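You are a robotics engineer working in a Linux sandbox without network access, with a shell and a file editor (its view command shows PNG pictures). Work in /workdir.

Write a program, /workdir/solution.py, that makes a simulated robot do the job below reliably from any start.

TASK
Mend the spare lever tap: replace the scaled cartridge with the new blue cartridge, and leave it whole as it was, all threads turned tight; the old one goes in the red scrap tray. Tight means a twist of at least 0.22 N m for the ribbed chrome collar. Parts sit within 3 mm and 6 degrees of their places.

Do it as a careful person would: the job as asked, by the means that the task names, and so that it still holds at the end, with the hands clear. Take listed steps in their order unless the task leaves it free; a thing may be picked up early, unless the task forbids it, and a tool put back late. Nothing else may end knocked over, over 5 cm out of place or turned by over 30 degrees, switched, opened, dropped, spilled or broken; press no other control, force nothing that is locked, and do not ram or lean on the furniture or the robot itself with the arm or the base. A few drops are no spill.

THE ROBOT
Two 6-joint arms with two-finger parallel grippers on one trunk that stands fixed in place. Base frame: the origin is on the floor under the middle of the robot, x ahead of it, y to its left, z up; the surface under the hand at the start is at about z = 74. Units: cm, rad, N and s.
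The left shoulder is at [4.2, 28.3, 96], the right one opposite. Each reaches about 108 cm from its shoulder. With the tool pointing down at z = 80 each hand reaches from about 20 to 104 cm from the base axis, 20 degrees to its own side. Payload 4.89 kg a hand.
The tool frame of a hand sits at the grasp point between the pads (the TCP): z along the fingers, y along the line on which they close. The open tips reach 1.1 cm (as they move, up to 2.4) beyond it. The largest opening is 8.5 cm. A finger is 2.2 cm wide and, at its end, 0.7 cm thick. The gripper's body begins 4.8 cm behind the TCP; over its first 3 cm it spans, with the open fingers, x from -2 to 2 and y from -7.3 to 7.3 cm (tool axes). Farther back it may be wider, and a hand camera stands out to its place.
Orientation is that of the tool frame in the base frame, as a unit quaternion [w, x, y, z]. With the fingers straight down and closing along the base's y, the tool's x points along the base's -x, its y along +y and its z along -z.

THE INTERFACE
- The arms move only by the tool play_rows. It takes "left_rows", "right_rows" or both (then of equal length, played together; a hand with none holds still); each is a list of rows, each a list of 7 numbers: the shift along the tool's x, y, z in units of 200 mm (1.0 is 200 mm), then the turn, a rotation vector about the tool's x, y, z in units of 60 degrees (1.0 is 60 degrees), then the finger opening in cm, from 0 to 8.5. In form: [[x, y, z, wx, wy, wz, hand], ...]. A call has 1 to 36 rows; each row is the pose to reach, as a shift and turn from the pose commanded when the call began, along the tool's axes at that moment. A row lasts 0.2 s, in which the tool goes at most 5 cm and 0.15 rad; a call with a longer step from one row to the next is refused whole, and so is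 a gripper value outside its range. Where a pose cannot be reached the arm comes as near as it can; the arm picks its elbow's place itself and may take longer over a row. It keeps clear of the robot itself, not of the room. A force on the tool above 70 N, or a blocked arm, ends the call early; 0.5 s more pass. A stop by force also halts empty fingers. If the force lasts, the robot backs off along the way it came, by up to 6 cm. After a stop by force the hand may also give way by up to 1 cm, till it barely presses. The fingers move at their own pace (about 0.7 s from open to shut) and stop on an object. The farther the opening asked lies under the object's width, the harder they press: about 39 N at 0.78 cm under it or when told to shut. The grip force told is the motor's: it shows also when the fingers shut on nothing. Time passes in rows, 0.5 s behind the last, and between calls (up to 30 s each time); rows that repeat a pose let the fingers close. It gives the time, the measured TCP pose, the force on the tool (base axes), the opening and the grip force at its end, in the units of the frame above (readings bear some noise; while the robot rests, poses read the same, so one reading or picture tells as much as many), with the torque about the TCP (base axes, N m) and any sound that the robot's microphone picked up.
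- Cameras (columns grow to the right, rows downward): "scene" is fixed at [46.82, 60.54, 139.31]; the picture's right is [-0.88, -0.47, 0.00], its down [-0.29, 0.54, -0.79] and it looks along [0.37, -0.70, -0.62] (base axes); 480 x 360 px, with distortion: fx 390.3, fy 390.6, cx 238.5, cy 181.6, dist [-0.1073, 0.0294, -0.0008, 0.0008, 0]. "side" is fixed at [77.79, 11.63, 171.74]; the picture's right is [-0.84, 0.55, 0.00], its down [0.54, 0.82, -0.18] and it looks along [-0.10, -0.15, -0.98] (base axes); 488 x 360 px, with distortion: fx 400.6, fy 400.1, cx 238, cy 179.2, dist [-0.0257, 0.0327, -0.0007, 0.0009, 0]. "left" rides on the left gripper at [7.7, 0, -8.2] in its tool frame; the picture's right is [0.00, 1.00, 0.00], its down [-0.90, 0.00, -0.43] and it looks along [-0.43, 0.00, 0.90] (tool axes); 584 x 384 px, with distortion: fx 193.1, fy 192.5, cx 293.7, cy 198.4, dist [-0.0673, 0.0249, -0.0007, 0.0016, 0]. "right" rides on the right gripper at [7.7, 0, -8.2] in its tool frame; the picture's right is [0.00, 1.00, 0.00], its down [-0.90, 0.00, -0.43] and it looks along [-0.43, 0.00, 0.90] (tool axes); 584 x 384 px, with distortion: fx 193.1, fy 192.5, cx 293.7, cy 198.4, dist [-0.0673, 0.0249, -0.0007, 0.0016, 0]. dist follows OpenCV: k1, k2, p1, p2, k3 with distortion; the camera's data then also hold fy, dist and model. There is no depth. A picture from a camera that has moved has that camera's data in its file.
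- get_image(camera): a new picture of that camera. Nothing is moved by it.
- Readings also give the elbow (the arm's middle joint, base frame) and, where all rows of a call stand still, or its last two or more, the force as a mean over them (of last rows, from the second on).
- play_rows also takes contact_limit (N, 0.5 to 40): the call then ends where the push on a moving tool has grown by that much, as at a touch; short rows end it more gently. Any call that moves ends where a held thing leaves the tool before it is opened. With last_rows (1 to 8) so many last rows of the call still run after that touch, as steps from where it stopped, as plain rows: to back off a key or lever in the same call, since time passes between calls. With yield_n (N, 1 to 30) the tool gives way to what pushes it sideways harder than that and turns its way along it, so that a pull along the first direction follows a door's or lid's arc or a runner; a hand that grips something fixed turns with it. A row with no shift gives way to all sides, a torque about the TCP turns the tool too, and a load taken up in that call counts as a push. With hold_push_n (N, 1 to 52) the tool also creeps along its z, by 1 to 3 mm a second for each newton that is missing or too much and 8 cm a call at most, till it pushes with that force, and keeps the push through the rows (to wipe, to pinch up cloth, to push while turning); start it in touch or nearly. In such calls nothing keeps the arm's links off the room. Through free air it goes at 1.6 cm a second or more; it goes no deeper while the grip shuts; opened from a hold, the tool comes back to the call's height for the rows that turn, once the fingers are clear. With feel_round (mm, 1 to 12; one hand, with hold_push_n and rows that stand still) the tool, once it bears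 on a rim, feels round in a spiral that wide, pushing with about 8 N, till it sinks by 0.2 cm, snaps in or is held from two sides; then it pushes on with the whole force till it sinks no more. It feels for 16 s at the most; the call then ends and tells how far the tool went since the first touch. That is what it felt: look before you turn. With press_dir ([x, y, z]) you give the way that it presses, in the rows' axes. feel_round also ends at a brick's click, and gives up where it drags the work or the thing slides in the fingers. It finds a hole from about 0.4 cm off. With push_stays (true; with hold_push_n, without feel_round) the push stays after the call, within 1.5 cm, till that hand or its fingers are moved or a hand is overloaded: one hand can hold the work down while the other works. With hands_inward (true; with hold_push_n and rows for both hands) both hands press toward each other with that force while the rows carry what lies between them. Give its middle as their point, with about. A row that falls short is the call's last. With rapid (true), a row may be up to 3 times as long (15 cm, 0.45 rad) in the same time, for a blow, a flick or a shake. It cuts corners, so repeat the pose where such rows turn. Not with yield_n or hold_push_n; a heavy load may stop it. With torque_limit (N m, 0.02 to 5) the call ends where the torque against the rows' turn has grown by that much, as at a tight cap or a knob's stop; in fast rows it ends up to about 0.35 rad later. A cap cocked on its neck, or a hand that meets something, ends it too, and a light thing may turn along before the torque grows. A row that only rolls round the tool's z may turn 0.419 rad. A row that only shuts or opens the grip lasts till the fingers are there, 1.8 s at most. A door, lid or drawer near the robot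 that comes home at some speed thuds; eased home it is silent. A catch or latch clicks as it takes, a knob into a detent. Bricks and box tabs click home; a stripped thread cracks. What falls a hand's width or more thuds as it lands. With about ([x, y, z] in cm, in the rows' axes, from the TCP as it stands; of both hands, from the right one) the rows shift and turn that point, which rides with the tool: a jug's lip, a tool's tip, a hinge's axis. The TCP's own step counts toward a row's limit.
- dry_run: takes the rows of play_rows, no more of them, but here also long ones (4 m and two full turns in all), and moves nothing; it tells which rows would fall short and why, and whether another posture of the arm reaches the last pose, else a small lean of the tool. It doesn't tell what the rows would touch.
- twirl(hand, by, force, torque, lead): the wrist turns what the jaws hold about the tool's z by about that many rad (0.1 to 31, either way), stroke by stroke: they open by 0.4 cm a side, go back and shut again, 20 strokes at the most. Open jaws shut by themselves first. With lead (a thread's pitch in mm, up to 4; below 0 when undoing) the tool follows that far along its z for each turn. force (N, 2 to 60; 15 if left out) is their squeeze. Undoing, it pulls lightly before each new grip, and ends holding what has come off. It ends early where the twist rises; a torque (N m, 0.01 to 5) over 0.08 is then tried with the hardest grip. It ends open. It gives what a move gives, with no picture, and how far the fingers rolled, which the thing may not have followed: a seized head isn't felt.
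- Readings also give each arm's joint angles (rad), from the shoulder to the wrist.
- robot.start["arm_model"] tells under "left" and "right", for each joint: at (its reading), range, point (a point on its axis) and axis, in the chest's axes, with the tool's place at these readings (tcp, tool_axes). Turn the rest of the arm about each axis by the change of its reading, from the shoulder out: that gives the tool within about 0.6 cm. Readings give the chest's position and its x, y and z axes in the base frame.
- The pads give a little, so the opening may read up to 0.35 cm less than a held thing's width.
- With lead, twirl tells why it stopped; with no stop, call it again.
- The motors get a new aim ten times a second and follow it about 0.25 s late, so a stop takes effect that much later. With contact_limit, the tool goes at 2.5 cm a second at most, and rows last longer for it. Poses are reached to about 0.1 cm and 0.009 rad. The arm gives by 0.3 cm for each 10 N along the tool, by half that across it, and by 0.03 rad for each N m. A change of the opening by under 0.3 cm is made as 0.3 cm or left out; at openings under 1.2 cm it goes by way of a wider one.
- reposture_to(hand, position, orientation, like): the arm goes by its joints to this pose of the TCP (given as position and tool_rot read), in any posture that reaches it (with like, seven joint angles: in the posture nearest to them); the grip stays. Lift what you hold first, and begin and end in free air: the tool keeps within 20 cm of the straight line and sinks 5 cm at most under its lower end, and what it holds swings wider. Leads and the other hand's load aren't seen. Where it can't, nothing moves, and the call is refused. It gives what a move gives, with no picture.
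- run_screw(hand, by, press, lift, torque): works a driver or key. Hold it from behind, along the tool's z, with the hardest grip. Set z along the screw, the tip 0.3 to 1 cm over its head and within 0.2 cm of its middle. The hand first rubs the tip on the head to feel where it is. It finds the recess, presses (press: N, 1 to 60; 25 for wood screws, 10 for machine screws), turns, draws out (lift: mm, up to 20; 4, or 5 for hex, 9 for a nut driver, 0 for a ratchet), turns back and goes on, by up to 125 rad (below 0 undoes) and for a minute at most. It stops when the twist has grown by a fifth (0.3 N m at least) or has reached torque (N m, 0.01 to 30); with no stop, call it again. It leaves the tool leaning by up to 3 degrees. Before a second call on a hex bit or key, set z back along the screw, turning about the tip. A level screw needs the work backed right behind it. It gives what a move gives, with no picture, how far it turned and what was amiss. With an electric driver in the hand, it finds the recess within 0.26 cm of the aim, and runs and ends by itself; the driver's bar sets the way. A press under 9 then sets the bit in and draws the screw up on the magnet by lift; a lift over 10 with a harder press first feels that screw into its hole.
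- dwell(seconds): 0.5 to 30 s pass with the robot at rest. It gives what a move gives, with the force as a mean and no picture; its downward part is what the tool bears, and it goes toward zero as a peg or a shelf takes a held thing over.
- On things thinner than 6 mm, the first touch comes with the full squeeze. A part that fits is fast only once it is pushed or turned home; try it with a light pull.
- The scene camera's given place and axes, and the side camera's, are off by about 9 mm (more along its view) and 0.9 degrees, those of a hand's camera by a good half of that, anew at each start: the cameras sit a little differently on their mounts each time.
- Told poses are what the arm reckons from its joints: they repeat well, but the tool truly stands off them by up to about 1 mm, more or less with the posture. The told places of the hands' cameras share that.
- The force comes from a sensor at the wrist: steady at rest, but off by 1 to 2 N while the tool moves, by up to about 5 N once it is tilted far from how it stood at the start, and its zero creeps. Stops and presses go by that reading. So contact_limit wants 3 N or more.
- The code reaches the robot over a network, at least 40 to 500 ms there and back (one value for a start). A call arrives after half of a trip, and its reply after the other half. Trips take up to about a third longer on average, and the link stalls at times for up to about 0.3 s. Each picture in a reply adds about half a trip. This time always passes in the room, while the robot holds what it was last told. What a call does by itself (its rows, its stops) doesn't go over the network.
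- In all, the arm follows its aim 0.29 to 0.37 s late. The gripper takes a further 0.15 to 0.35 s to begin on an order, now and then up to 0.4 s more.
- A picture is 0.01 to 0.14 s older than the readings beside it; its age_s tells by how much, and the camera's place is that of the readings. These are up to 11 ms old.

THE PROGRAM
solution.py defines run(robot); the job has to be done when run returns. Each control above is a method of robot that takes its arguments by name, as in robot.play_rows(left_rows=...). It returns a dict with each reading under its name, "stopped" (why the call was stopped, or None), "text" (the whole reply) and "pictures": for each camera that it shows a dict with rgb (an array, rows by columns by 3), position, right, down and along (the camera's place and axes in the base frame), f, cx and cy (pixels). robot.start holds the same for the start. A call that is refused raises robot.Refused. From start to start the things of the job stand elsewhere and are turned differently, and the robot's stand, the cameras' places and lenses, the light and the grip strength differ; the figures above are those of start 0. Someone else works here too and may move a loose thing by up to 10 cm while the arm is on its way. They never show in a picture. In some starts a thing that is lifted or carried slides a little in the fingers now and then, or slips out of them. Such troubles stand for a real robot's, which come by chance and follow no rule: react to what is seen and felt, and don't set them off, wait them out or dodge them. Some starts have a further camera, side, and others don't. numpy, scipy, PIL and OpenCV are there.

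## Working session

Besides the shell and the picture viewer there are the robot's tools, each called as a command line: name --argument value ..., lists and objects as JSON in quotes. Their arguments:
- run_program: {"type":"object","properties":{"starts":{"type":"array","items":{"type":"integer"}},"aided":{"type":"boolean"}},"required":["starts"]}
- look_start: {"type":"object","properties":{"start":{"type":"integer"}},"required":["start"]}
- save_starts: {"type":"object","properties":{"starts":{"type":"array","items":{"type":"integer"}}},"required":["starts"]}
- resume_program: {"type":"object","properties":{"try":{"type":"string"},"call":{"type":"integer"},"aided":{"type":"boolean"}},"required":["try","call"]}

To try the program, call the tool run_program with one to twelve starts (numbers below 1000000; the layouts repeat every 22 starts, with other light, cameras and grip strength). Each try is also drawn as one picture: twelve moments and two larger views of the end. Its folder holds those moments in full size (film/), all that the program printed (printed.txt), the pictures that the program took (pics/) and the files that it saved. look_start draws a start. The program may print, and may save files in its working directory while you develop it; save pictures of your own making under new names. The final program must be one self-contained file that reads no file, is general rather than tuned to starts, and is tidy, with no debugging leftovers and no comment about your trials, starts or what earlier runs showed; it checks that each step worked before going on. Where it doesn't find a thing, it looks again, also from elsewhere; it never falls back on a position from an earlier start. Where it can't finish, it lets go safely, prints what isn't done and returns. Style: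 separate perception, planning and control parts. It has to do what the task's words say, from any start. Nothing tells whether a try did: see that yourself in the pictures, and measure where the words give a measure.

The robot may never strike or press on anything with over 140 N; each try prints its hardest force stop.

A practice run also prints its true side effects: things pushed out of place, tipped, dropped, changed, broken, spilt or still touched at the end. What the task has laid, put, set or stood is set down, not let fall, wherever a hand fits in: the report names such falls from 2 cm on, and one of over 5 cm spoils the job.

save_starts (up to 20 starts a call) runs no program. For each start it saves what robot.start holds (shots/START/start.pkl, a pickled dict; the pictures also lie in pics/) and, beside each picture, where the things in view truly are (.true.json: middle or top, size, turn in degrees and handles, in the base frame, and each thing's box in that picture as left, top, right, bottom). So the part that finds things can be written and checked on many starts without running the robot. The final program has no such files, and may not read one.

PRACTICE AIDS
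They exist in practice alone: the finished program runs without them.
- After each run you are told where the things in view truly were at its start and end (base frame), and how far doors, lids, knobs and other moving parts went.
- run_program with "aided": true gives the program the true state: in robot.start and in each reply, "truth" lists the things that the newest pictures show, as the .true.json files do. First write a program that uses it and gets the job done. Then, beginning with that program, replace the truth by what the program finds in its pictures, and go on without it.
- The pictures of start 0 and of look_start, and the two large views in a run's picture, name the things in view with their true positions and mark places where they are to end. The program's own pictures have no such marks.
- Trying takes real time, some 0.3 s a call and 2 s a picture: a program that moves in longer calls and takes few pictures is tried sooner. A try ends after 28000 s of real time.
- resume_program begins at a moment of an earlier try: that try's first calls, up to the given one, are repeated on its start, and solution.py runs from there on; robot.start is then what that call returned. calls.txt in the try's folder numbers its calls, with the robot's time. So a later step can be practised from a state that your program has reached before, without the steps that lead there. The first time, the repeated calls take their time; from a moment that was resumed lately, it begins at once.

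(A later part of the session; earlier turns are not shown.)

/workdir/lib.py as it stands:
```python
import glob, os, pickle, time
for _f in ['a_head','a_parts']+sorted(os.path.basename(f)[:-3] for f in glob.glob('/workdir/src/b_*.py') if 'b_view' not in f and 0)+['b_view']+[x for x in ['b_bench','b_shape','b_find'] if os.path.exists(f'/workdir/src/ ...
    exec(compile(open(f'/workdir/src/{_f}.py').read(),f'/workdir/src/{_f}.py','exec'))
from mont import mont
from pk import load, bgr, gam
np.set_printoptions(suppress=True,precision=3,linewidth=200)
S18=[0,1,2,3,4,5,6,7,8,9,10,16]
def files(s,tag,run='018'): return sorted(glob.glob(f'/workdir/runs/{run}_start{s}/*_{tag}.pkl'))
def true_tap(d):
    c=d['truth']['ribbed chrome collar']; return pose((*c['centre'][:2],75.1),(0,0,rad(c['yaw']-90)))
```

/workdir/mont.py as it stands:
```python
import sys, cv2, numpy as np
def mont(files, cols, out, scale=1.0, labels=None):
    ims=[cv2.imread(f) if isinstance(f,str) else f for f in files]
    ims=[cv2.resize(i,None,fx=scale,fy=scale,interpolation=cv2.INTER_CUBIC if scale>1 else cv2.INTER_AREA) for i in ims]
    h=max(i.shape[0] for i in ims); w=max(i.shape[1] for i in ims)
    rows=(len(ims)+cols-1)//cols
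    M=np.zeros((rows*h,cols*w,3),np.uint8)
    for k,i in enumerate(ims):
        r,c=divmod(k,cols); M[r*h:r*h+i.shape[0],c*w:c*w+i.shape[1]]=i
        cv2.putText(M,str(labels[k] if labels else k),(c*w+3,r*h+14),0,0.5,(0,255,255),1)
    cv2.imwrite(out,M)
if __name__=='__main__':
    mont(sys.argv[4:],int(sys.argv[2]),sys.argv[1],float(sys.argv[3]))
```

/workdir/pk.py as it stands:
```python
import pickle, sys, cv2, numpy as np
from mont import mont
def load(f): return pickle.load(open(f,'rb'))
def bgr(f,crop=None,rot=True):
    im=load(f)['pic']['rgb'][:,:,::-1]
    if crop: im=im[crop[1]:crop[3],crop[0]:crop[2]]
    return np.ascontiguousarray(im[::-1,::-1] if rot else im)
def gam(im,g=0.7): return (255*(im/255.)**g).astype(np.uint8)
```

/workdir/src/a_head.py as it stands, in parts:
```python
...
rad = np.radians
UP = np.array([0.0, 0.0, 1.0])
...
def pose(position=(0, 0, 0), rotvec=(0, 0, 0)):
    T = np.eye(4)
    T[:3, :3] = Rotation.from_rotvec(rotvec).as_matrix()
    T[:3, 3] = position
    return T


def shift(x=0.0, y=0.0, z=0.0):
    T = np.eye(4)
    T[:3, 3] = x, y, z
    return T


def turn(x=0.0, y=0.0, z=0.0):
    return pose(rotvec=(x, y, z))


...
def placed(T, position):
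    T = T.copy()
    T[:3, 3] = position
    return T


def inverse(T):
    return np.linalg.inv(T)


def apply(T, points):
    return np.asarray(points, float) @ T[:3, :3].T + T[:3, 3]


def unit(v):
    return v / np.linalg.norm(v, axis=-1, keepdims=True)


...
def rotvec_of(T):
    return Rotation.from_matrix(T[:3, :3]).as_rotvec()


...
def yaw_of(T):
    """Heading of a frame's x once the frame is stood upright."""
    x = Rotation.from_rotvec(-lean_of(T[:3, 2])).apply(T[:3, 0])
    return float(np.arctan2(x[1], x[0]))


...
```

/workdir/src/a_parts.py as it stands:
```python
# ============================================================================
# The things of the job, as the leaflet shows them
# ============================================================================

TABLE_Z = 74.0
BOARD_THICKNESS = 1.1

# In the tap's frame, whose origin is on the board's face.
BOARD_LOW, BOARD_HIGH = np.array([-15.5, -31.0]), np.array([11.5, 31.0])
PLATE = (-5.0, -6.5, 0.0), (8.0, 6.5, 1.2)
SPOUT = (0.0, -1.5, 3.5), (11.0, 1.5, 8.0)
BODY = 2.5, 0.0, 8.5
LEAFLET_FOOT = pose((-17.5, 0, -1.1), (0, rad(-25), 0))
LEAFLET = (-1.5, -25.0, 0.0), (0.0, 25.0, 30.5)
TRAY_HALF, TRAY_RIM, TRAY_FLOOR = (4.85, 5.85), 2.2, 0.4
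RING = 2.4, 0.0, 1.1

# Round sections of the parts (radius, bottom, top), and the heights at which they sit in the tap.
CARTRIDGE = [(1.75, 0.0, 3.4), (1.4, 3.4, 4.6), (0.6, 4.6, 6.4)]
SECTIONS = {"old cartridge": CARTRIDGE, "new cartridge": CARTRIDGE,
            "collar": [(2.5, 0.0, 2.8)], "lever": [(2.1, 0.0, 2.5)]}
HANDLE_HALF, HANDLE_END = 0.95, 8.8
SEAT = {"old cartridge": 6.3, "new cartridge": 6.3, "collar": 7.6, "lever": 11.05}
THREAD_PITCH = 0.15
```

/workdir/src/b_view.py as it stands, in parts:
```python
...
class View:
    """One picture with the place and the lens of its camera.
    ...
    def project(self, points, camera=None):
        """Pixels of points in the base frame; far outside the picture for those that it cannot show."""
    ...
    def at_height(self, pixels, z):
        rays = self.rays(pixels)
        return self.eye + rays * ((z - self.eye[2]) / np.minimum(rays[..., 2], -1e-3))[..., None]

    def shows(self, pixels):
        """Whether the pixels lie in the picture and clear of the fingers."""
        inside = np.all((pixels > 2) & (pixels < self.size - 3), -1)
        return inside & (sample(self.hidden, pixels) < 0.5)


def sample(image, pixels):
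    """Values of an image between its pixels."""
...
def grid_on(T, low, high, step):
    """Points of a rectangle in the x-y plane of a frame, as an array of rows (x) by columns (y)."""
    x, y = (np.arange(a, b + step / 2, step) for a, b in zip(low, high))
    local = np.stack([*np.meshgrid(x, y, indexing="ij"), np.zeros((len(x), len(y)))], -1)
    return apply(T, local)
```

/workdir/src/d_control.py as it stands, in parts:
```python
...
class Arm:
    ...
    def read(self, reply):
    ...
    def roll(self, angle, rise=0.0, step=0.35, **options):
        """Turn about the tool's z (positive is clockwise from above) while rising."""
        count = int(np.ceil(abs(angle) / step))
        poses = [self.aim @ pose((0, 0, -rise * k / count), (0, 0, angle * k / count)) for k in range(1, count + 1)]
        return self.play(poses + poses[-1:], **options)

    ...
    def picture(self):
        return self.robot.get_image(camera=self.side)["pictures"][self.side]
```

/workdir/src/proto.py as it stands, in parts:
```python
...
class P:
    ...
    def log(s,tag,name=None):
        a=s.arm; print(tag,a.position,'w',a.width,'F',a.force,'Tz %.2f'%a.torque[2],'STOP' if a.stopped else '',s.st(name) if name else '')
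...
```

View /workdir/v/a.png

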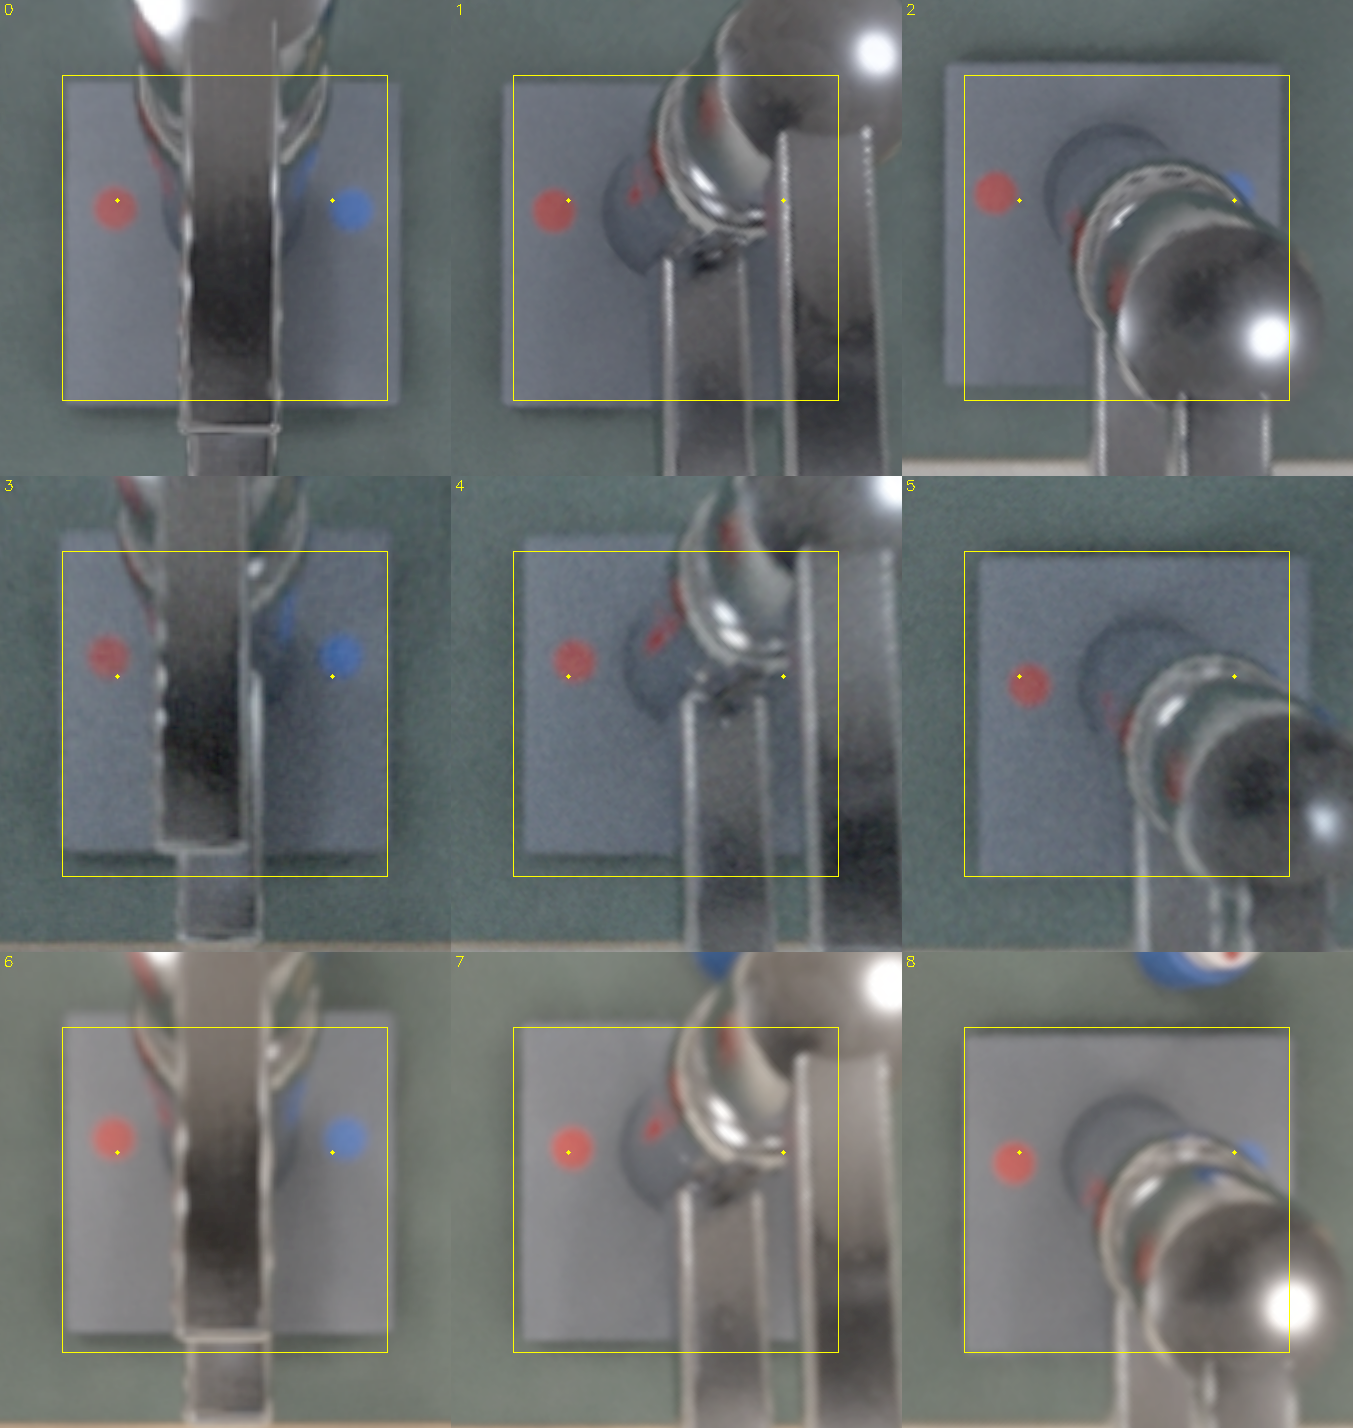

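```bash
cd /workdir && cat > src/b_bench.py <<'E'
def ramp(value, low, high):
    return np.clip((value - low) / (high - low), 0, 1)


def colour_map(view, points):
    """Colours at points in the base frame, and where the picture shows them."""
    pixels = view.project(points)
    return sample(view.colour, pixels), view.shows(pixels)


def greenness(colour):
    return ramp(-np.hypot(colour[..., 1] - BOARD_TINT[0], colour[..., 2] - BOARD_TINT[1]), -0.1, -0.04)


def redness(colour):
    return ramp(colour[..., 1] - np.abs(colour[..., 2]), 0.1, 0.45)


def blueness(colour):
    return ramp(colour[..., 2] - 0.5 * colour[..., 1], 0.28, 0.58)


def table_tint(view):
    """Tint of the white table top in a picture, which is the camera's colour cast."""
    colour, seen = colour_map(view, grid_on(shift(z=TABLE_Z), (40, -50), (115, 50), 1.0))
    colour = colour[seen & (colour[..., 0] < np.log(245))]
    return np.median(colour[colour[:, 0] > np.percentile(colour[:, 0], 60), 1:], 0)


def best_rectangle(view, feature, frame, reach, half, band, step, yaws):
    """Pose at which a rectangle is best filled with a feature that its surroundings lack, and the contrast."""
    best = (-np.inf, None)
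    inner, outer = (tuple(2 * int(round((h + extra) / step)) + 1 for h in half[::-1]) for extra in (0, band))
    for yaw in yaws:
        points = grid_on(frame @ turn(z=yaw), (-reach, -reach), (reach, reach), step)
        colour, seen = colour_map(view, points)
        value = (seen * (feature(colour) - 0.5)).astype(np.float32)
        inside, both = (cv2.boxFilter(value, -1, size, normalize=False, borderType=cv2.BORDER_CONSTANT)
                        for size in (inner, outer))
        score = inside / np.prod(inner) - (both - inside) / (np.prod(outer) - np.prod(inner))
        index = np.unravel_index(np.argmax(score), score.shape)
        if score[index] > best[0]:
            best = float(score[index]), placed(frame @ turn(z=yaw), points[index])
    return best[1], best[0]


def find_board(view):
    """Pose of the green board's middle, up to a half turn, or None."""
    frame = shift(75, 0, TABLE_Z + BOARD_THICKNESS)
    board, _ = best_rectangle(view, greenness, frame, 75, BOARD_HALF, 3, 0.75, rad(np.arange(0, 180, 4)))
    board, contrast = best_rectangle(view, greenness, board, 40, BOARD_HALF, 2, 0.25, rad(np.arange(-3, 3.1, 0.5)))
    return board if contrast > 0.5 else None


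def board_edges(view, board, reach):
    """Points along the board's four edges, their outward normals and the pixels at which the green ends."""
    points, normals = [], []
    for axis, sign in itertools.product((0, 1), (-1, 1)):
        for along in np.arange(1.5, 2 * BOARD_HALF[1 - axis] - 1, 1.0) - BOARD_HALF[1 - axis]:
            normals.append(np.roll([sign, 0], axis).tolist() + [0])
            points.append(np.roll([sign * BOARD_HALF[axis], along], axis).tolist() + [0])
    points, normals = np.array(points), np.array(normals, float)
    pixels, across = outline_in(view, apply(board, points), np.cross(UP, normals) @ board[:3, :3].T)
    outward = view.project(apply(board, points + 0.1 * normals)) - pixels
    across *= np.sign(np.sum(across * outward, 1))[:, None]
    steps = np.arange(-reach - 4, reach + 4.1, 0.25)
    lines = pixels[:, None] + steps[:, None] * across[:, None]
    colour = sample(view.colour, lines)
    inside, outside = colour[:, :6].mean(1), colour[:, -6:].mean(1)
    light = np.exp(colour[..., 0])
    share = (light - np.exp(inside[:, :1])) / np.maximum(np.exp(outside[:, :1]) - np.exp(inside[:, :1]), 1)
    good = view.shows(lines).all(1) & (greenness(inside) > 0.6) & (np.abs(outside[:, 1:]).max(1) < 0.06)
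    good &= (outside[:, 0] > inside[:, 0] + 0.15) & (share.min(1) > -0.25) & (share.max(1) < 1.3)
    where = steps[-1] + 0.125 - 0.25 * np.clip(share, 0, 1).sum(1)
    return points[good], across[good], (pixels + where[:, None] * across)[good]


def outline_in(view, points, tangents):
    """Pixels of points on an outline and the outline's normals in the picture."""
    pixels = view.project(points)
    along = view.project(points + 0.01 * tangents) - pixels
    along /= np.maximum(np.linalg.norm(along, axis=-1, keepdims=True), 1e-9)
    return pixels, along[..., ::-1] * (1, -1)


def find_dots(view, frame, reach, feature, radius):
    """Middles of the whole round dots of a colour that lie in a frame's x-y plane, near its origin."""
    step = radius / 8
    points = grid_on(frame, (-reach, -reach), (reach, reach), step)
    colour, seen = colour_map(view, points)
    value = feature(colour).astype(np.float32)
    offsets = np.hypot(*np.mgrid[-14:15, -14:15]) / 8
    disc, around = offsets < 0.8, (offsets > 1.35) & (offsets < 1.7)
    score = cv2.filter2D(value, -1, (disc / disc.sum() - 2 * around / around.sum()).astype(np.float32))
    dots = []
    for i, j in np.argwhere((score == ndimage.maximum_filter(score, 17)) & (score > 0.55)):
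        window = slice(i - 14, i + 15), slice(j - 14, j + 15)
        if value[window].shape != offsets.shape or not seen[window][offsets < 1.5].all():
            continue
        weight = value[window] * (offsets < 1.5)
        spots = points[window].reshape(-1, 3)
        middle = np.average(spots, 0, weight.ravel())
        spread = np.sqrt(np.linalg.eigvalsh(np.cov(spots[:, :2].T, aweights=weight.ravel()))) * 2 / radius
        if 0.82 < spread[0] and spread[1] < min(1.3, 1.2 * spread[0]):
            dots.append(middle)
    return dots


def plate_dots(view, tap, reach):
    """The plate's dots near their expected places, as pairs of a point in the tap's frame and a pixel."""
    pairs = []
    for point, feature in zip(PLATE_DOTS, (redness, blueness)):
        expected = tap @ shift(*point)
        dots = find_dots(view, expected, reach + 2 * DOT_RADIUS, feature, DOT_RADIUS)
        if dots:
            pairs.append((point, view.project(min(dots, key=lambda dot: np.linalg.norm(dot - expected[:3, 3])))))
    return pairs


E
cat >> src/a_parts.py <<'E'
BOARD_HALF = (13.5, 31.0)
BOARD_TINT = (-0.163, 0.015)
PLATE_DOTS = np.array([(0, -4.7, 1.2), (0, 4.7, 1.2)])
DOT_RADIUS = 0.85

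E
cat > t1.py <<'E'
from lib import *
def calib(s,tags=('survey','cal'),learn=False,verbose=True):
    D=[load(f) for t in tags for f in files(s,t)]; true=true_tap(load(files(s,'cal')[0]))
    white=table_tint(View(D[0]['pic']))
    t=time.time()
    V=[View(d['pic'],white=white) for d in D]
    board=find_board(V[0]); 
    if board[:3,0]@true[:3,0]<0: board=board@turn(z=np.pi)
    e0=(inverse(true@shift(-2,0,0))@board)
    tap=board@shift(2,0,0); mount=np.eye(4)
    for reach in (10,4,2,2):
        E=[board_edges(v,board,reach) for v in V]; P=[plate_dots(v,tap,1.5) for v in V]
        def un(p):
            return mount@pose(p[:3],p[3:6]), board@pose(p[6:9],(0,0,p[9])), placed(tap@pose((p[10],p[11],0),(0,0,p[12])),(*apply(tap,(p[10],p[11],0))[:2],board[2,3]+p[8]))
        def res(p,parts=False):
            m,b,tp=un(p); r=[];r2=[]
            for v,(pt,n,px),dots in zip(V,E,P):
                cam=v.told@m
                q=pt*[1+p[13]/13.5,1+p[14]/31,1]
                r.append(np.sum((v.project(apply(b,q),cam)-px)*n,1)*0.3)
                for q,px in dots: r2.append((v.project(apply(tp,q+[p[15],np.sign(q[1])*p[16],p[17]]),cam)-px)*3)
            pr=[m[:3,3]/0.5,rotvec_of(m)/0.01,[(b[2,3]-75.1)/0.01],p[13:15]/0.5,p[15:18]/[1e-4,0.3,0.3]]
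            if parts: return np.concatenate(r)/0.3,np.concatenate(r2)/3
            return np.concatenate(r+r2+pr)
        sol=least_squares(res,np.zeros(18),loss='soft_l1',f_scale=0.3); a,b=res(sol.x,True)
        mount,board,tap=un(sol.x)
        for v in V: v.camera=v.told@mount
    e=inverse(true)@tap; eb=inverse(true@shift(-2,0,0))@board
    if verbose: print(s,'%.1fs'%(time.time()-t),'coarse',e0[:2,3],'n',len(a),len(b)//2,'rms %.2f %.2f'%(np.median(np.abs(a))*1.48,b.std()),'tap',e[:3,3],'%.2f'%np.degrees(yaw_of(e)),'b',eb[:2,3],'geo',sol.x[13:],'m',mount[:3,3],np.degrees(rotvec_of(mount)))
    return mount,white,board,tap
if __name__=='__main__':
    for s in S18: calib(s)
E
python t1.py
```

```text
0 1.3s coarse [1.498 1.246] n 656 10 rms 0.31 0.17 tap [ 0.08  -0.008 -0.001] -0.03 b [0.183 0.009] geo [-0.08  -0.178  0.    -0.221  0.392] m [0.728 0.422 0.462] [-0.455 -0.483 -0.081]
1 1.4s coarse [1.    0.748] n 720 11 rms 0.27 0.15 tap [-0.042  0.025 -0.001] 0.27 b [-0.022 -0.005] geo [-0.077 -0.159 -0.    -0.229  0.453] m [0.437 0.223 1.173] [-0.472 -0.253 -0.62 ]
2 1.3s coarse [0.5   0.004] n 617 11 rms 0.41 0.18 tap [ 0.169 -0.041 -0.001] 0.20 b [ 0.269 -0.193] geo [-0.081 -0.308  0.    -0.256  0.456] m [0.076 0.114 0.548] [ 0.078 -0.164 -0.265]
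3 1.4s coarse [ 0.652 -2.128] n 750 11 rms 0.27 0.11 tap [-0.036 -0.12  -0.001] 0.08 b [-0.007 -0.121] geo [-0.051 -0.1    0.    -0.22   0.394] m [-0.064  0.149 -0.593] [-0.897 -0.515 -0.453]
4 1.3s coarse [-0.998  0.248] n 753 10 rms 0.29 0.12 tap [-0.021  0.178 -0.001] -0.08 b [-0.003  0.248] geo [-0.057 -0.104  0.    -0.212  0.416] m [-0.284 -0.421  0.218] [0.257 0.246 0.205]
5 1.2s coarse [0.754 1.246] n 701 10 rms 0.32 0.14 tap [-0.017 -0.022 -0.001] -0.14 b [ 0.058 -0.047] geo [-0.072 -0.126  0.    -0.213  0.41 ] m [ 0.211 -0.167  0.084] [-0.509  0.125  0.308]
6 1.5s coarse [1.75 1.  ] n 617 10 rms 0.36 0.19 tap [-0.002  0.058 -0.002] 0.02 b [0.184 0.068] geo [-0.038 -0.249  0.    -0.221  0.34 ] m [-0.126  0.549 -0.279] [-0.096 -0.365 -0.068]
7 1.2s coarse [2.498 0.996] n 649 5 rms 0.34 0.13 tap [ 2.308  0.515 -0.001] 30.54 b [0.079 0.102] geo [ 0.016 -0.017  0.    -0.     0.294] m [-0.413  0.809 -1.351] [-0.269 -0.546  0.056]
8 1.2s coarse [-0.248  0.496] n 629 11 rms 0.36 0.12 tap [-0.013 -0.009 -0.001] 0.09 b [ 0.047 -0.028] geo [-0.073 -0.218  0.    -0.262  0.552] m [ 0.283 -0.227  0.357] [ 0.148 -0.2   -0.07 ]
9 1.2s coarse [2.25 1.25] n 779 5 rms 0.26 0.15 tap [ 2.355  0.45  -0.001] 30.49 b [0.049 0.026] geo [-0.028 -0.008  0.     0.     0.369] m [ 0.2    0.247 -0.448] [-0.615 -0.22  -0.651]
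10 1.5s coarse [0.5  1.02] n 667 10 rms 0.37 0.19 tap [ 0.015 -0.005 -0.001] -0.15 b [0.104 0.012] geo [-0.075 -0.139  0.    -0.214  0.394] m [ 0.082  0.112 -0.188] [-0.277  0.029 -0.222]
16 1.9s coarse [ 0.77  -0.017] n 699 11 rms 0.34 0.12 tap [ 0.148  0.004 -0.001] 0.14 b [0.113 0.051] geo [-0.071 -0.161 -0.    -0.223  0.394] m [-0.14  -0.425 -0.762] [-0.465 -0.153 -0.286]
```

```bash
cd /workdir && sed -i 's/^PLATE_DOTS = .*/PLATE_DOTS = np.array([(0, -4.5, 1.6), (0, 4.5, 1.6)])/' src/a_parts.py && cat > t1.py <<'E'
from lib import *
import sys
def calib(s,tags=('survey','cal'),lens=False,verbose=True,perview=False):
    D=[load(f) for t in tags for f in files(s,t)]; true=true_tap(load(files(s,'cal')[0]))
    white=table_tint(View(load(files(s,'survey')[0])['pic']))
    t=time.time()
    V=[View(d['pic'],white=white) for d in D]
    board=true@shift(-2,0,0); tap=true; mount=np.eye(4); f0=V[0].focal.copy(); c0=V[0].centre.copy(); d0=V[0].dist.copy()
    for it,reach in enumerate((10,4,2,2)):
        E=[board_edges(v,board,reach) for v in V]; P=[plate_dots(v,tap,1.5) if it else [] for v in V]
        def un(p):
            return mount@pose(p[:3],p[3:6]), board@pose(p[6:9],(0,0,p[9])), placed(tap@pose((p[10],p[11],0),(0,0,p[12])),(*apply(tap,(p[10],p[11],0))[:2],board[2,3]+p[8]))
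        def res(p,parts=False):
            m,b,tp=un(p); r=[];r2=[]
            for v,(pt,n,px),dots in zip(V,E,P):
                v.focal=f0*(1+p[18]); v.centre=c0+p[19:21]; v.dist=d0+[p[21],p[22],0,0,0]
                cam=v.told@m
                q=pt*[1+p[13]/13.5,1+p[14]/31,1]
                near=(pt/np.array([13.5,31,1]))*(np.abs(pt)>=[13.5,31,1])
                facing=np.sum(near@b[:3,:3].T*(v.eye-apply(b,q)),1)/(v.eye[2]-75.1)
                q=q+near*(p[23]*np.maximum(facing,0)+p[24]*np.minimum(facing,0))[:,None]
                r.append(np.sum((v.project(apply(b,q),cam)-px)*n,1)*0.3)
                for q,px in dots: r2.append((v.project(apply(tp,q+[p[15],np.sign(q[1])*p[16],p[17]]),cam)-px)*3)
            pr=[m[:3,3]/1.0,rotvec_of(m)/0.02,[(b[2,3]-75.1)/0.01],p[13:15]/0.5,p[15:18]/[1e-4,0.3,0.3],p[18:23]/(np.array([0.02,3,3,0.02,0.01]) if lens else 1e-6),p[23:25]/0.5,p[10:13]*0.01]
            if parts: return r,r2
            return np.concatenate(r+r2+pr)
        sol=least_squares(res,np.zeros(25),loss='soft_l1',f_scale=0.3); ra,rb=res(sol.x,True)
        mount,board,tap=un(sol.x)
        for v in V: v.camera=v.told@mount
    a=np.concatenate(ra)/0.3; b=np.concatenate(rb)/3
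    e=inverse(true)@tap; eb=inverse(true@shift(-2,0,0))@board
    if verbose: print(s,'n',len(a),len(b)//2,'rms %.2f %.2f'%(np.median(np.abs(a))*1.48,b.std()),'tap',e[:2,3],'%.2f'%np.degrees(yaw_of(e)),'b',eb[:2,3],'geo',sol.x[[13,14,16,17,23,24]],'lens',sol.x[18:23] if lens else '','m',mount[:3,3],np.degrees(rotvec_of(mount)).round(2))
    return mount,white,board,tap
if __name__=='__main__':
    for lens in (False,True):
      for s in S18: calib(s,lens=lens)
E
python t1.py
```

```text
0 n 672 10 rms 0.24 0.09 tap [ 0.08 -0.02] 0.05 b [ 0.135 -0.031] geo [-0.053 -0.054 -0.016 -0.189  0.764  0.253] lens  m [0.707 0.389 0.591] [-0.34 -0.41 -0.16]
1 n 728 11 rms 0.20 0.08 tap [-0.044  0.016] 0.26 b [-0.058 -0.025] geo [-0.054 -0.075 -0.029 -0.078  0.759  0.191] lens  m [0.441 0.199 1.285] [-0.38 -0.25 -0.6 ]
2 n 580 11 rms 0.23 0.07 tap [ 0.161 -0.04 ] 0.03 b [ 0.182 -0.155] geo [-0.071 -0.13  -0.03  -0.221  0.904  0.293] lens  m [0.113 0.022 0.653] [ 0.15 -0.21 -0.32]
3 n 770 11 rms 0.24 0.08 tap [-0.039 -0.121] 0.10 b [-0.039 -0.103] geo [-0.011  0.005 -0.011 -0.126  0.84   0.182] lens  m [-0.053  0.13  -0.521] [-0.82 -0.52 -0.5 ]
4 n 753 10 rms 0.24 0.09 tap [-0.025  0.172] -0.04 b [-0.024  0.218] geo [-0.053 -0.076 -0.016 -0.064  0.775  0.122] lens  m [-0.301 -0.441  0.316] [0.32 0.28 0.22]
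5 n 673 10 rms 0.24 0.08 tap [-0.015 -0.027] -0.05 b [ 0.02  -0.089] geo [-0.05  -0.035 -0.013 -0.115  0.857  0.201] lens  m [ 0.181 -0.171  0.2  ] [-0.38  0.2   0.26]
6 n 711 10 rms 0.20 0.09 tap [-0.006  0.046] -0.02 b [0.019 0.032] geo [-0.042 -0.025 -0.007 -0.3    0.958  0.368] lens  m [-0.133  0.502 -0.136] [ 0.04 -0.34 -0.07]
7 n 782 11 rms 0.29 0.08 tap [-0.04   0.044] 0.25 b [-0.05   0.111] geo [-0.049 -0.041 -0.001 -0.102  0.648  0.099] lens  m [-0.411  0.772 -1.221] [-0.26 -0.55  0.06]
8 n 626 11 rms 0.22 0.07 tap [-0.022 -0.019] 0.03 b [-0.006 -0.058] geo [-0.1   -0.125 -0.037 -0.059  0.711  0.162] lens  m [ 0.277 -0.281  0.408] [ 0.22 -0.18 -0.04]
9 n 758 10 rms 0.22 0.08 tap [ 0.003 -0.009] 0.20 b [ 0.033 -0.009] geo [-0.044 -0.018 -0.013 -0.062  0.833  0.131] lens  m [ 0.172  0.229 -0.288] [-0.54 -0.17 -0.65]
10 n 677 10 rms 0.28 0.11 tap [ 0.014 -0.017] -0.14 b [ 0.054 -0.046] geo [-0.021  0.028 -0.002 -0.202  0.71   0.278] lens  m [ 0.047  0.074 -0.072] [-0.16  0.13 -0.32]
16 n 736 11 rms 0.21 0.12 tap [0.153 0.001] 0.13 b [0.13  0.013] geo [-0.061 -0.067 -0.003 -0.152  1.071  0.131] lens  m [-0.113 -0.431 -0.738] [-0.35 -0.2  -0.31]
0 n 636 10 rms 0.24 0.08 tap [ 0.083 -0.02 ] 0.02 b [ 0.146 -0.023] geo [-0.087 -0.156 -0.026 -0.151  0.755  0.224] lens [ 0.005 -0.286  0.258 -0.     0.001] m [0.69  0.401 0.486] [-0.41 -0.45 -0.15]
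1 n 754 11 rms 0.21 0.07 tap [-0.044  0.017] 0.29 b [-0.062 -0.036] geo [-0.04  -0.026 -0.025 -0.092  0.766  0.199] lens [-0.003  0.126 -0.227  0.001 -0.001] m [0.439 0.188 1.358] [-0.33 -0.21 -0.61]
2 n 574 11 rms 0.19 0.07 tap [ 0.166 -0.045] -0.05 b [ 0.179 -0.132] geo [-0.096 -0.174 -0.051 -0.131  0.855  0.248] lens [ 0.002 -0.647 -0.45  -0.002  0.   ] m [0.083 0.024 0.654] [ 0.24 -0.34 -0.26]
3 n 774 11 rms 0.22 0.07 tap [-0.039 -0.122] 0.06 b [-0.043 -0.101] geo [-0.002  0.018 -0.009 -0.129  0.835  0.199] lens [-0.002 -0.034 -0.667  0.001 -0.   ] m [-0.054  0.123 -0.472] [-0.63 -0.54 -0.47]
4 n 754 10 rms 0.22 0.09 tap [-0.023  0.17 ] -0.08 b [-0.025  0.212] geo [-0.065 -0.092 -0.029 -0.027  0.751  0.102] lens [ 0.001 -0.17  -0.634 -0.001  0.   ] m [-0.312 -0.468  0.341] [0.43 0.26 0.26]
5 n 660 10 rms 0.24 0.06 tap [-0.016 -0.027] -0.02 b [ 0.023 -0.096] geo [-0.067 -0.1   -0.017 -0.106  0.803  0.194] lens [ 0.005  0.221  0.043 -0.     0.001] m [ 0.192 -0.184  0.081] [-0.42  0.24  0.23]
6 n 686 10 rms 0.18 0.07 tap [-0.008  0.044] -0.08 b [0.025 0.042] geo [-0.036 -0.051  0.004 -0.351  0.982  0.4  ] lens [ 0.001 -0.355 -0.15   0.002  0.   ] m [-0.153  0.501 -0.189] [ 0.11 -0.4  -0.03]
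7 n 792 11 rms 0.28 0.07 tap [-0.041  0.042] 0.20 b [-0.052  0.083] geo [-0.044 -0.04   0.002 -0.116  0.662  0.114] lens [-0.001 -0.142 -0.617  0.002 -0.001] m [-0.434  0.752 -1.196] [-0.11 -0.55  0.12]
8 n 574 11 rms 0.22 0.06 tap [-0.02 -0.02] 0.03 b [ 0.005 -0.067] geo [-0.151 -0.274 -0.04  -0.047  0.717  0.128] lens [ 0.006  0.252 -0.112  0.002  0.001] m [ 0.302 -0.276  0.261] [ 0.26 -0.16 -0.05]
9 n 759 10 rms 0.22 0.07 tap [ 0.   -0.01] 0.22 b [ 0.029 -0.018] geo [-0.027  0.004 -0.001 -0.105  0.841  0.164] lens [-0.002 -0.019 -0.514  0.002 -0.001] m [ 0.164  0.217 -0.248] [-0.4  -0.15 -0.66]
10 n 638 10 rms 0.25 0.10 tap [ 0.017 -0.015] -0.17 b [ 0.066 -0.042] geo [-0.056 -0.076 -0.015 -0.148  0.699  0.245] lens [ 0.005 -0.574  0.153 -0.     0.001] m [-0.006  0.082 -0.157] [-0.21  0.08 -0.29]
16 n 743 11 rms 0.18 0.08 tap [0.151 0.008] 0.06 b [ 0.14  -0.004] geo [-0.066 -0.107 -0.013 -0.108  0.963  0.129] lens [ 0.005 -0.712 -0.533 -0.     0.001] m [-0.159 -0.443 -0.852] [-0.24 -0.32 -0.25]
```

```bash
cd /workdir && for s in 0 1 2 3 4 5 8 16; do echo "== $s"; grep -E "^(side|grip|test)" runs/018_start$s/printed.txt | head -4 | cut -c1-110; done
```

```text
== 0
side right [1.5, 2.0]
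grip [76.45  0.96 88.63] w 4.14 F [0.2 0.2 0.1] Tz 0.00  ([73.2, 1.0, 87.7], -90.0, 0)
grip [76.51  1.01 85.09] w 4.9 F [0.4 0.1 0.2] Tz -0.03  ([76.5, 1.0, 84.1], -90.0, 0)
test 2.58 [76.57  0.97 85.5 ] w 5.05 F [ 0.7 -0.5 -5. ] Tz 0.02  ([76.5, 1.0, 84.5], 118.0, 0)
== 1
side right [1.5, 2.0]
grip [76.52 -9.   88.57] w 4.16 F [0.1 0.  0.5] Tz -0.01  ([73.1, -9.0, 87.7], -90.0, 0)
grip [76.5  -8.98 85.  ] w 4.97 F [-0.2  1.3  0.2] Tz 0.17  ([76.5, -9.0, 84.1], -90.0, 0)
test 2.58 [76.49 -8.98 85.43] w 5.0 F [ 0.3  0.2 -5.3] Tz 0.01  ([76.5, -9.0, 84.5], 114.0, 0)
== 2
side left [1.5, 0.6200930069432218]
grip [81.54  6.   88.59] w 4.16 F [-0.1  0.6  1.4] Tz 0.00  ([78.2, 6.0, 87.7], -90.0, 0)
grip [81.54  6.01 85.15] w 4.95 F [0.9 0.9 3.5] Tz 0.02  ([81.5, 6.0, 84.1], -90.0, 0)
test 2.58 [81.5   6.01 85.45] w 4.95 F [ 0.5  0.6 -7.8] Tz 0.00  ([81.5, 6.0, 84.5], 118.0, 0)
== 3
side left [1.4007598114724544, -3.5095894507211085]
grip [86.47  5.99 88.55] w 4.16 F [ 0.4 -0.1  0.1] Tz -0.01  ([83.2, 6.0, 87.7], -90.0, 0)
grip [86.52  5.99 85.15] w 4.96 F [0.  0.7 0.9] Tz 0.06  ([86.5, 6.0, 84.1], -90.0, 0)
test 2.58 [86.51  5.97 85.54] w 4.96 F [-1.  -1.6 -5. ] Tz -0.03  ([86.5, 6.0, 84.5], 118.0, 0)
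== 4
side right [-3.0351901887740524, 1.0764893927423884]
grip [86.44 -4.13 88.6 ] w 4.16 F [-2.4 -3.7  1.8] Tz 0.05  ([83.2, -4.0, 87.7], -90.0, 0)
grip [86.63 -4.05 85.12] w 4.91 F [ 1.6 -2.3 -0.3] Tz 0.06  ([86.5, -4.0, 84.1], -90.0, 0)
test 2.58 [86.64 -4.06 85.49] w 5.0 F [ 1.5 -2.  -2.2] Tz -0.03  ([86.5, -4.0, 84.5], 118.0, 0)
== 5
side right [1.5, 2.0]
grip [76.51  0.99 88.64] w 4.16 F [0.2 0.2 0.3] Tz 0.02  ([73.2, 1.0, 87.7], -90.0, 0)
grip [76.48  0.97 85.14] w 4.92 F [ 0.1 -0.2  0.3] Tz -0.03  ([76.5, 1.0, 84.1], -90.0, 0)
test 2.58 [76.5   0.99 85.52] w 5.04 F [ 0.1  0.2 -5.5] Tz -0.04  ([76.5, 1.0, 84.5], 117.0, 0)
== 8
side right [-1.4697673052105955, 2.0]
grip [81.48 -9.02 88.68] w 4.15 F [-0.7  0.3  2.4] Tz -0.02  ([78.1, -9.0, 87.7], -90.0, 0)
grip [81.55 -8.96 85.1 ] w 4.97 F [-1.5  0.1  1. ] Tz 0.12  ([81.5, -9.0, 84.1], -90.0, 0)
test 2.58 [81.54 -9.03 85.53] w 4.97 F [ 0.2 -0.4 -5.5] Tz -0.04  ([81.5, -9.0, 84.5], 119.0, 0)
== 16
side left [2.0, 1.5]
grip [73.51  3.98 88.61] w 4.16 F [ 2.3 -2.8  0.3] Tz 0.01  ([76.8, 4.0, 87.7], 90.0, 0)
```

```bash
cd /workdir && python - <<'E'
import re
s=open('src/a_parts.py').read()
s=s.replace("BOARD_HALF = (13.5, 31.0)","BOARD_HALF = (13.45, 30.95)").replace("(0, -4.5, 1.6), (0, 4.5, 1.6)","(0, -4.49, 1.48), (0, 4.49, 1.48)")
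open('src/a_parts.py','w').write(s)
E
cat >> src/b_bench.py <<'E'
def calibrate(views, mount, board, tap, reach):
    """Fit the camera's true place on the hand, the board and the tap to pictures from several sides.

    Returns these three poses and the mean miss of the plate's dots in pixels.
    """
    edges = [board_edges(view, board, reach) for view in views]
    dots = [plate_dots(view, tap, 0.2 * reach + 0.4) if tap is not None else [] for view in views]

    def unpack(p):
        moved = board @ pose(p[6:9], (0, 0, p[9]))
        return (mount @ pose(p[:3], p[3:6]), moved,
                None if tap is None else tap @ pose((p[10], p[11], moved[2, 3] - tap[2, 3]), (0, 0, p[12])))

    def dot_misses(p):
        new_mount, _, new_tap = unpack(p)
        return np.ravel([view.project(apply(new_tap, point), view.told @ new_mount) - pixel
                         for view, pairs in zip(views, dots) for point, pixel in pairs])

    def misses(p):
        new_mount, new_board, _ = unpack(p)
        terms = [new_mount[:3, 3] / 2, rotvec_of(new_mount) / 0.04, 0.01 * p[10:],
                 [(new_board[2, 3] - TABLE_Z - BOARD_THICKNESS) / 0.02], 3 * dot_misses(p)]
        for view, (points, across, pixels) in zip(views, edges):
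            outward = np.sign(points) * (np.abs(points) >= (*BOARD_HALF, 1))
            eye = apply(inverse(new_board), view.eye)
            slope = np.sum(outward * (eye - points), 1) / eye[2]
            flank = outward * (slope * np.where(slope > 0, 0.8, 0.18))[:, None]
            miss = view.project(apply(new_board, points + flank), view.told @ new_mount) - pixels
            terms.append(0.3 * np.sum(miss * across, 1))
        return np.concatenate(terms)

    p = least_squares(misses, np.zeros(13), loss="soft_l1", f_scale=0.3).x
    for view in views:
        view.camera = view.told @ unpack(p)[0]
    return (*unpack(p), dot_misses(p))


E
cat > gold.py <<'E'
from lib import *
out={}
for s in S18:
    D=[load(f) for t in ('survey','cal') for f in files(s,t)]; true=true_tap(D[1])
    white=table_tint(View(D[0]['pic'])); V=[View(d['pic'],white=white) for d in D]
    t=time.time(); board=find_board(V[0]); mount=np.eye(4)
    if board[:3,0]@true[:3,0]<0: board=board@turn(z=np.pi)
    for reach in (14,5): mount,board,_,_=calibrate(V,mount,board,None,reach)
    tap=board@shift(2,0,0)
    for reach in (3,2): mount,board,tap,m=calibrate(V,mount,board,tap,reach)
    e=inverse(true)@tap
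    # held-out dots
    R=[]
    for f in sorted(glob.glob(f'runs/018_start{s}/*.pkl'))[8:]:
        d=load(f)
        if 'lost' in f or np.linalg.norm(d['pose'][:2,3]-tap[:2,3])>3: continue
        v=View(d['pic'],mount,white)
        for q,px in plate_dots(v,tap,0.6): R.append(apply(inverse(tap),v.at_height(px,tap[2,3]+q[2]))-q)
    R=np.array(R)[:,:2]
    print(s,'%.1fs'%(time.time()-t),len(m)//2,'%.2f'%m.std(),'tap',e[:3,3],'%.2f'%np.degrees(yaw_of(e)),'m',mount[:3,3],'held out',len(R),R.mean(0),R.std(0),np.abs(R).max())
    out[s]=dict(mount=mount,white=white,board=board,tap=tap,true=true)
pickle.dump(out,open('gold18.pkl','wb'))
E
python gold.py
```

```text
0 1.0s 10 0.12 tap [ 0.085 -0.018 -0.003] -0.00 m [0.714 0.422 0.514] held out 14 [-0.022 -0.012] [0.012 0.022] 0.05411859264699892
1 1.1s 11 0.08 tap [-0.046  0.016 -0.001] 0.25 m [0.446 0.197 1.241] held out 37 [-0.011 -0.007] [0.012 0.016] 0.042817359706717184
2 1.4s 11 0.17 tap [ 0.163 -0.043 -0.007] 0.06 m [0.104 0.09  0.466] held out 39 [ 0.006 -0.004] [0.025 0.022] 0.08743379998763601
3 1.1s 11 0.09 tap [-0.04  -0.115  0.001] 0.13 m [-0.062  0.113 -0.463] held out 39 [-0.019 -0.014] [0.013 0.02 ] 0.0486168696397522
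4 1.1s 10 0.09 tap [-0.028  0.171  0.001] -0.06 m [-0.301 -0.463  0.345] held out 40 [-0.023 -0.044] [0.038 0.028] 0.18207073476821733
5 1.0s 10 0.07 tap [-0.016 -0.028 -0.001] -0.06 m [ 0.186 -0.181  0.185] held out 35 [-0.002 -0.012] [0.016 0.016] 0.041743775149356566
6 1.2s 10 0.17 tap [ 0.001  0.048 -0.007] -0.05 m [-0.116  0.58  -0.295] held out 35 [ 0.001 -0.023] [0.032 0.02 ] 0.07181014128343577
7 1.2s 11 0.09 tap [-0.036  0.04   0.002] 0.17 m [-0.417  0.753 -1.138] held out 32 [-0.011 -0.031] [0.014 0.022] 0.07175252524422326
8 1.1s 11 0.09 tap [-0.025 -0.019 -0.003] 0.02 m [ 0.282 -0.277  0.327] held out 35 [-0.03  -0.016] [0.014 0.01 ] 0.0559474637050954
9 1.2s 10 0.08 tap [ 0.001 -0.011  0.001] 0.22 m [ 0.171  0.19  -0.229] held out 35 [ 0.012 -0.024] [0.017 0.015] 0.06362752434584706
10 1.1s 10 0.12 tap [ 0.018 -0.013 -0.002] -0.12 m [ 0.049  0.105 -0.099] held out 35 [-0.013 -0.014] [0.017 0.016] 0.048353875623817544
16 1.0s 11 0.12 tap [ 0.142  0.006 -0.001] 0.11 m [-0.101 -0.445 -0.707] held out 4 [-0.001  0.021] [0.004 0.008] 0.0333254295330665
```

```bash
cd /workdir && cat > src/b_shape.py <<'E'
def rounded(corners, radius, spacing):
    """Points and outward normals along a closed counter-clockwise polygon whose corners are rounded.

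    A corner may carry its own radius as a third number.
    """
    points, normals = [], []
    arcs = []
    for before, corner, after in zip([corners[-1], *corners], corners, [*corners[1:], corners[0]]):
        size = corner[2] if len(corner) > 2 else radius
        a, b = unit(np.subtract(corner[:2], before[:2])), unit(np.subtract(after[:2], corner[:2]))
        bend = np.arctan2(a[0] * b[1] - a[1] * b[0], a @ b)
        angles = np.arctan2(-a[0], a[1]) + np.linspace(0, bend, 2 + int(abs(bend) * max(7, size / spacing)))
        fan = np.column_stack([np.cos(angles), np.sin(angles)])
        start = corner[:2] - a * size * np.tan(abs(bend) / 2)
        arcs.append((start + np.sign(bend) * size * (fan - fan[0]), fan))
    for (arc, fan), (following, _) in zip(arcs, arcs[1:] + arcs[:1]):
        count = int(np.linalg.norm(following[0] - arc[-1]) / spacing)
        points += [arc, np.linspace(arc[-1], following[0], count + 2)[1:-1]]
        normals += [fan, np.tile(fan[-1], (count, 1))]
    return np.vstack(points), np.vstack(normals)


class Turned:
    """A body of revolution about z, from its counter-clockwise profile in radius and height."""

    def __init__(self, profile, edge=0.05):
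        flat, normal = rounded(profile, edge, 0.12)
        keep = flat[:, 0] > 0.1
        angles = np.linspace(0, 2 * np.pi, 96, endpoint=False)[:, None]
        self.points, self.normals = (
            np.stack(np.broadcast_arrays(v[:, 0] * np.cos(angles), v[:, 0] * np.sin(angles), v[:, 1]), -1).reshape(-1, 3)
            for v in (flat[keep], normal[keep]))
        self.section = np.zeros((400, 200), np.uint8)
        mirrored = [np.round((flat * (side, 1) + (0.4, 0.4)) * 50).astype(np.int32) for side in (1, -1)]
        for polygon in mirrored:
            cv2.fillPoly(self.section, [polygon], 1)
        self.section = cv2.erode(self.section, np.ones((5, 5), np.uint8))

    def holds(self, points):
        r = np.minimum(np.hypot(points[..., 0], points[..., 1]) + 0.4, 3.9)
        z = np.clip(points[..., 2] + 0.4, 0, 7.9)
        return self.section[(z * 50 + 0.5).astype(int), (r * 50 + 0.5).astype(int)] > 0


class Bar:
    """A bar with rounded edges along the z of its frame."""

    def __init__(self, T, half, length, edge):
        self.frame, self.half, self.length = inverse(T), np.array(half), length
        x, y = half
        section, around = rounded([(x, -y), (x, y), (-x, y), (-x, -y)], edge, 0.15)
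        side, normal = rounded([(-1, 0), (0, 0), (0, length), (-1, length)], edge, 0.15)
        keep = (side[:, 0] > -min(half)) & (normal[:, 0] >= -1e-6)
        side, normal = side[keep], normal[keep]
        flat = section[:, None] + np.maximum(side[:, :1], -edge) * around[:, None]
        flat = flat * (1 + np.minimum(side[:, :1] + edge, 0) / min(half))
        points = np.dstack([flat, np.broadcast_to(side[:, 1], flat.shape[:2])])
        normals = np.dstack([normal[:, :1] * around[:, None], np.broadcast_to(normal[:, 1], flat.shape[:2])])
        self.points, self.normals = apply(T, points.reshape(-1, 3)), normals.reshape(-1, 3) @ T[:3, :3].T

    def holds(self, points):
        p = apply(self.frame, points)
        return np.all(np.abs(p[..., :2]) < self.half - 0.05, -1) & (p[..., 2] > 0.05) & (p[..., 2] < self.length - 0.05)


def circle(middle, radius, inward=False):
    """Points of a level circle and their outward directions."""
    angles = np.linspace(0, 2 * np.pi, max(16, int(radius * 40)), endpoint=False)
    out = np.column_stack([np.cos(angles), np.sin(angles), 0 * angles])
    return np.array(middle) + radius * out, -out if inward else out


class Shape:
    """A part as the camera sees it: its surface, and the circles that are drawn on its up-facing faces."""

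    def __init__(self, bodies, marks=()):
        self.bodies = bodies
        points, normals = (np.vstack([getattr(body, field) for body in bodies]) for field in ("points", "normals"))
        bare = ~self.holds(points)
        self.points, self.normals = points[bare], normals[bare]
        self.marks = [np.vstack([mark[k] for mark in marks] + [np.zeros((0, 3))]) for k in (0, 1)]

    def holds(self, points):
        return np.any([body.holds(points) for body in self.bodies], 0)

    def in_sight(self, points, eye):
        """Whether the part itself leaves the points visible from an eye, all in its frame."""
        steps = 0.15 * 1.2 ** np.arange(23)
        return ~self.holds(points[:, None] + steps[:, None] * unit(eye - points)[:, None]).any(1)

    def outline(self, view, T):
        """Points in the part's frame at which its picture has edges, with directions that lead out across them."""
        eye = apply(inverse(T), view.eye)
        facing = np.abs(np.sum(self.normals * unit(eye - self.points), 1))
        near = np.flatnonzero(facing < 0.1)
        near = near[np.argsort(facing[near])]
        points, normals = self.points[near], self.normals[near]
        tangents = unit(np.cross(normals, eye - points))
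        if eye[2] > self.marks[0][:, 2].max(initial=0) + 1:
            points, normals = np.vstack([points, self.marks[0]]), np.vstack([normals, self.marks[1]])
            tangents = np.vstack([tangents, np.cross(UP, self.marks[1])])
        visible = self.in_sight(points, eye)
        points, normals, tangents = points[visible], normals[visible], tangents[visible]
        pixels, across = outline_in(view, apply(T, points), tangents @ T[:3, :3].T)
        across *= np.sign(np.sum(across * (view.project(apply(T, points + 0.02 * normals)) - pixels), 1))[:, None]
        _, first = np.unique(np.round(pixels / 2) @ (1, 4096), return_index=True)
        return points[first], pixels[first], across[first]


E
cat > shp.py <<'E'
from lib import *
G=pickle.load(open('gold18.pkl','rb'))
def cartridge(p):
    rb,hb,rn,hn,hs,ws,dy,dr=p
    return Shape([Turned([(0,0),(rb,0),(rb,hb),(rn,hb),(rn,hn),(0,hn)],0.06),Bar(shift(z=hn-0.2),(ws,ws),hs-hn+0.2,0.08)],
      [circle((0,0,hn),rn-0.02),circle((0,-dy,hn),dr),circle((0,dy,hn),dr)])
def collar(p):
    r,h,rr,rh,hl,ri=p
    return Shape([Turned([(ri,0),(r,0),(r,h,rr),(rh,h),(rh,hl),(ri,hl)])],[circle((0,0,h),rh,True)])
def lever(p):
    r,h1,h,rr,w,z0,t,L,sl=p
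    return Shape([Turned([(0,0),(r,0),(r,h1,rr),(1.0,h-0.1,1.5),(0,h)]),Bar(pose((0,0,z0),(0,np.pi/2-sl,0)),(t,w),L,0.15)])
P0={'cartridge':[1.75,3.4,1.4,4.6,6.4,0.5,0.95,0.3],'collar':[2.47,2.8,0.85,1.45,2.0,2.1],'lever':[2.1,2.4,3.1,0.8,0.95,2.5,0.35,8.8,0.0]}
def getview(s,f):
    d=load(f); return View(d['pic'],G[s]['mount'],G[s]['white']),d
def zoom(v,d,shape,T,size=420,pad=1.25,draw=True):
    pts,px,n=shape.outline(v,T)
    c=(px.min(0)+px.max(0))/2; h=max((px.max(0)-px.min(0)).max()/2*pad,12)
    k=size/(2*h); M=np.array([[-k,0,size/2+k*c[0]],[0,-k,size/2+k*c[1]]])
    im=gam(cv2.warpAffine(d['pic']['rgb'][:,:,::-1].copy(),M,(size,size),flags=cv2.INTER_CUBIC),0.65).copy()
    if draw:
        for q in px@M[:,:2].T+M[:,2]: cv2.circle(im,(int(round(q[0])),int(round(q[1]))),1,(0,255,255),-1)
    return im
if __name__=='__main__':
    t=time.time(); C=cartridge(P0['cartridge']); K=collar(P0['collar']); L=lever(P0['lever']); print(time.time()-t,len(C.points),len(K.points),len(L.points))
    ims=[]; s=3; tap=G[s]['tap']
    for k in (2,3,4,5): ims.append(zoom(*getview(s,files(s,'cal')[k]),L,tap@shift(z=11.05),pad=1.1))
    ims.append(zoom(*getview(s,files(s,'collar_tap')[0]),K,tap@shift(z=7.6)))
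    ims.append(zoom(*getview(s,files(s,'tight')[0]),K,tap@shift(z=7.6)))
    ims.append(zoom(*getview(s,files(s,'old_tap')[0]),C,tap@shift(z=6.3)))
    ims.append(zoom(*getview(s,files(s,'home_new')[0]),C,tap@shift(z=6.3)))
    t=time.time(); v,d=getview(s,files(s,'home_new')[0]); print(time.time()-t); C.outline(v,tap@shift(z=6.3)); print(time.time()-t)
    mont(ims,4,'v/a.png')
E
python shp.py
```

```text
0.009596586227416992 11820 11040 10553
0.004089832305908203
0.007340908050537109
```

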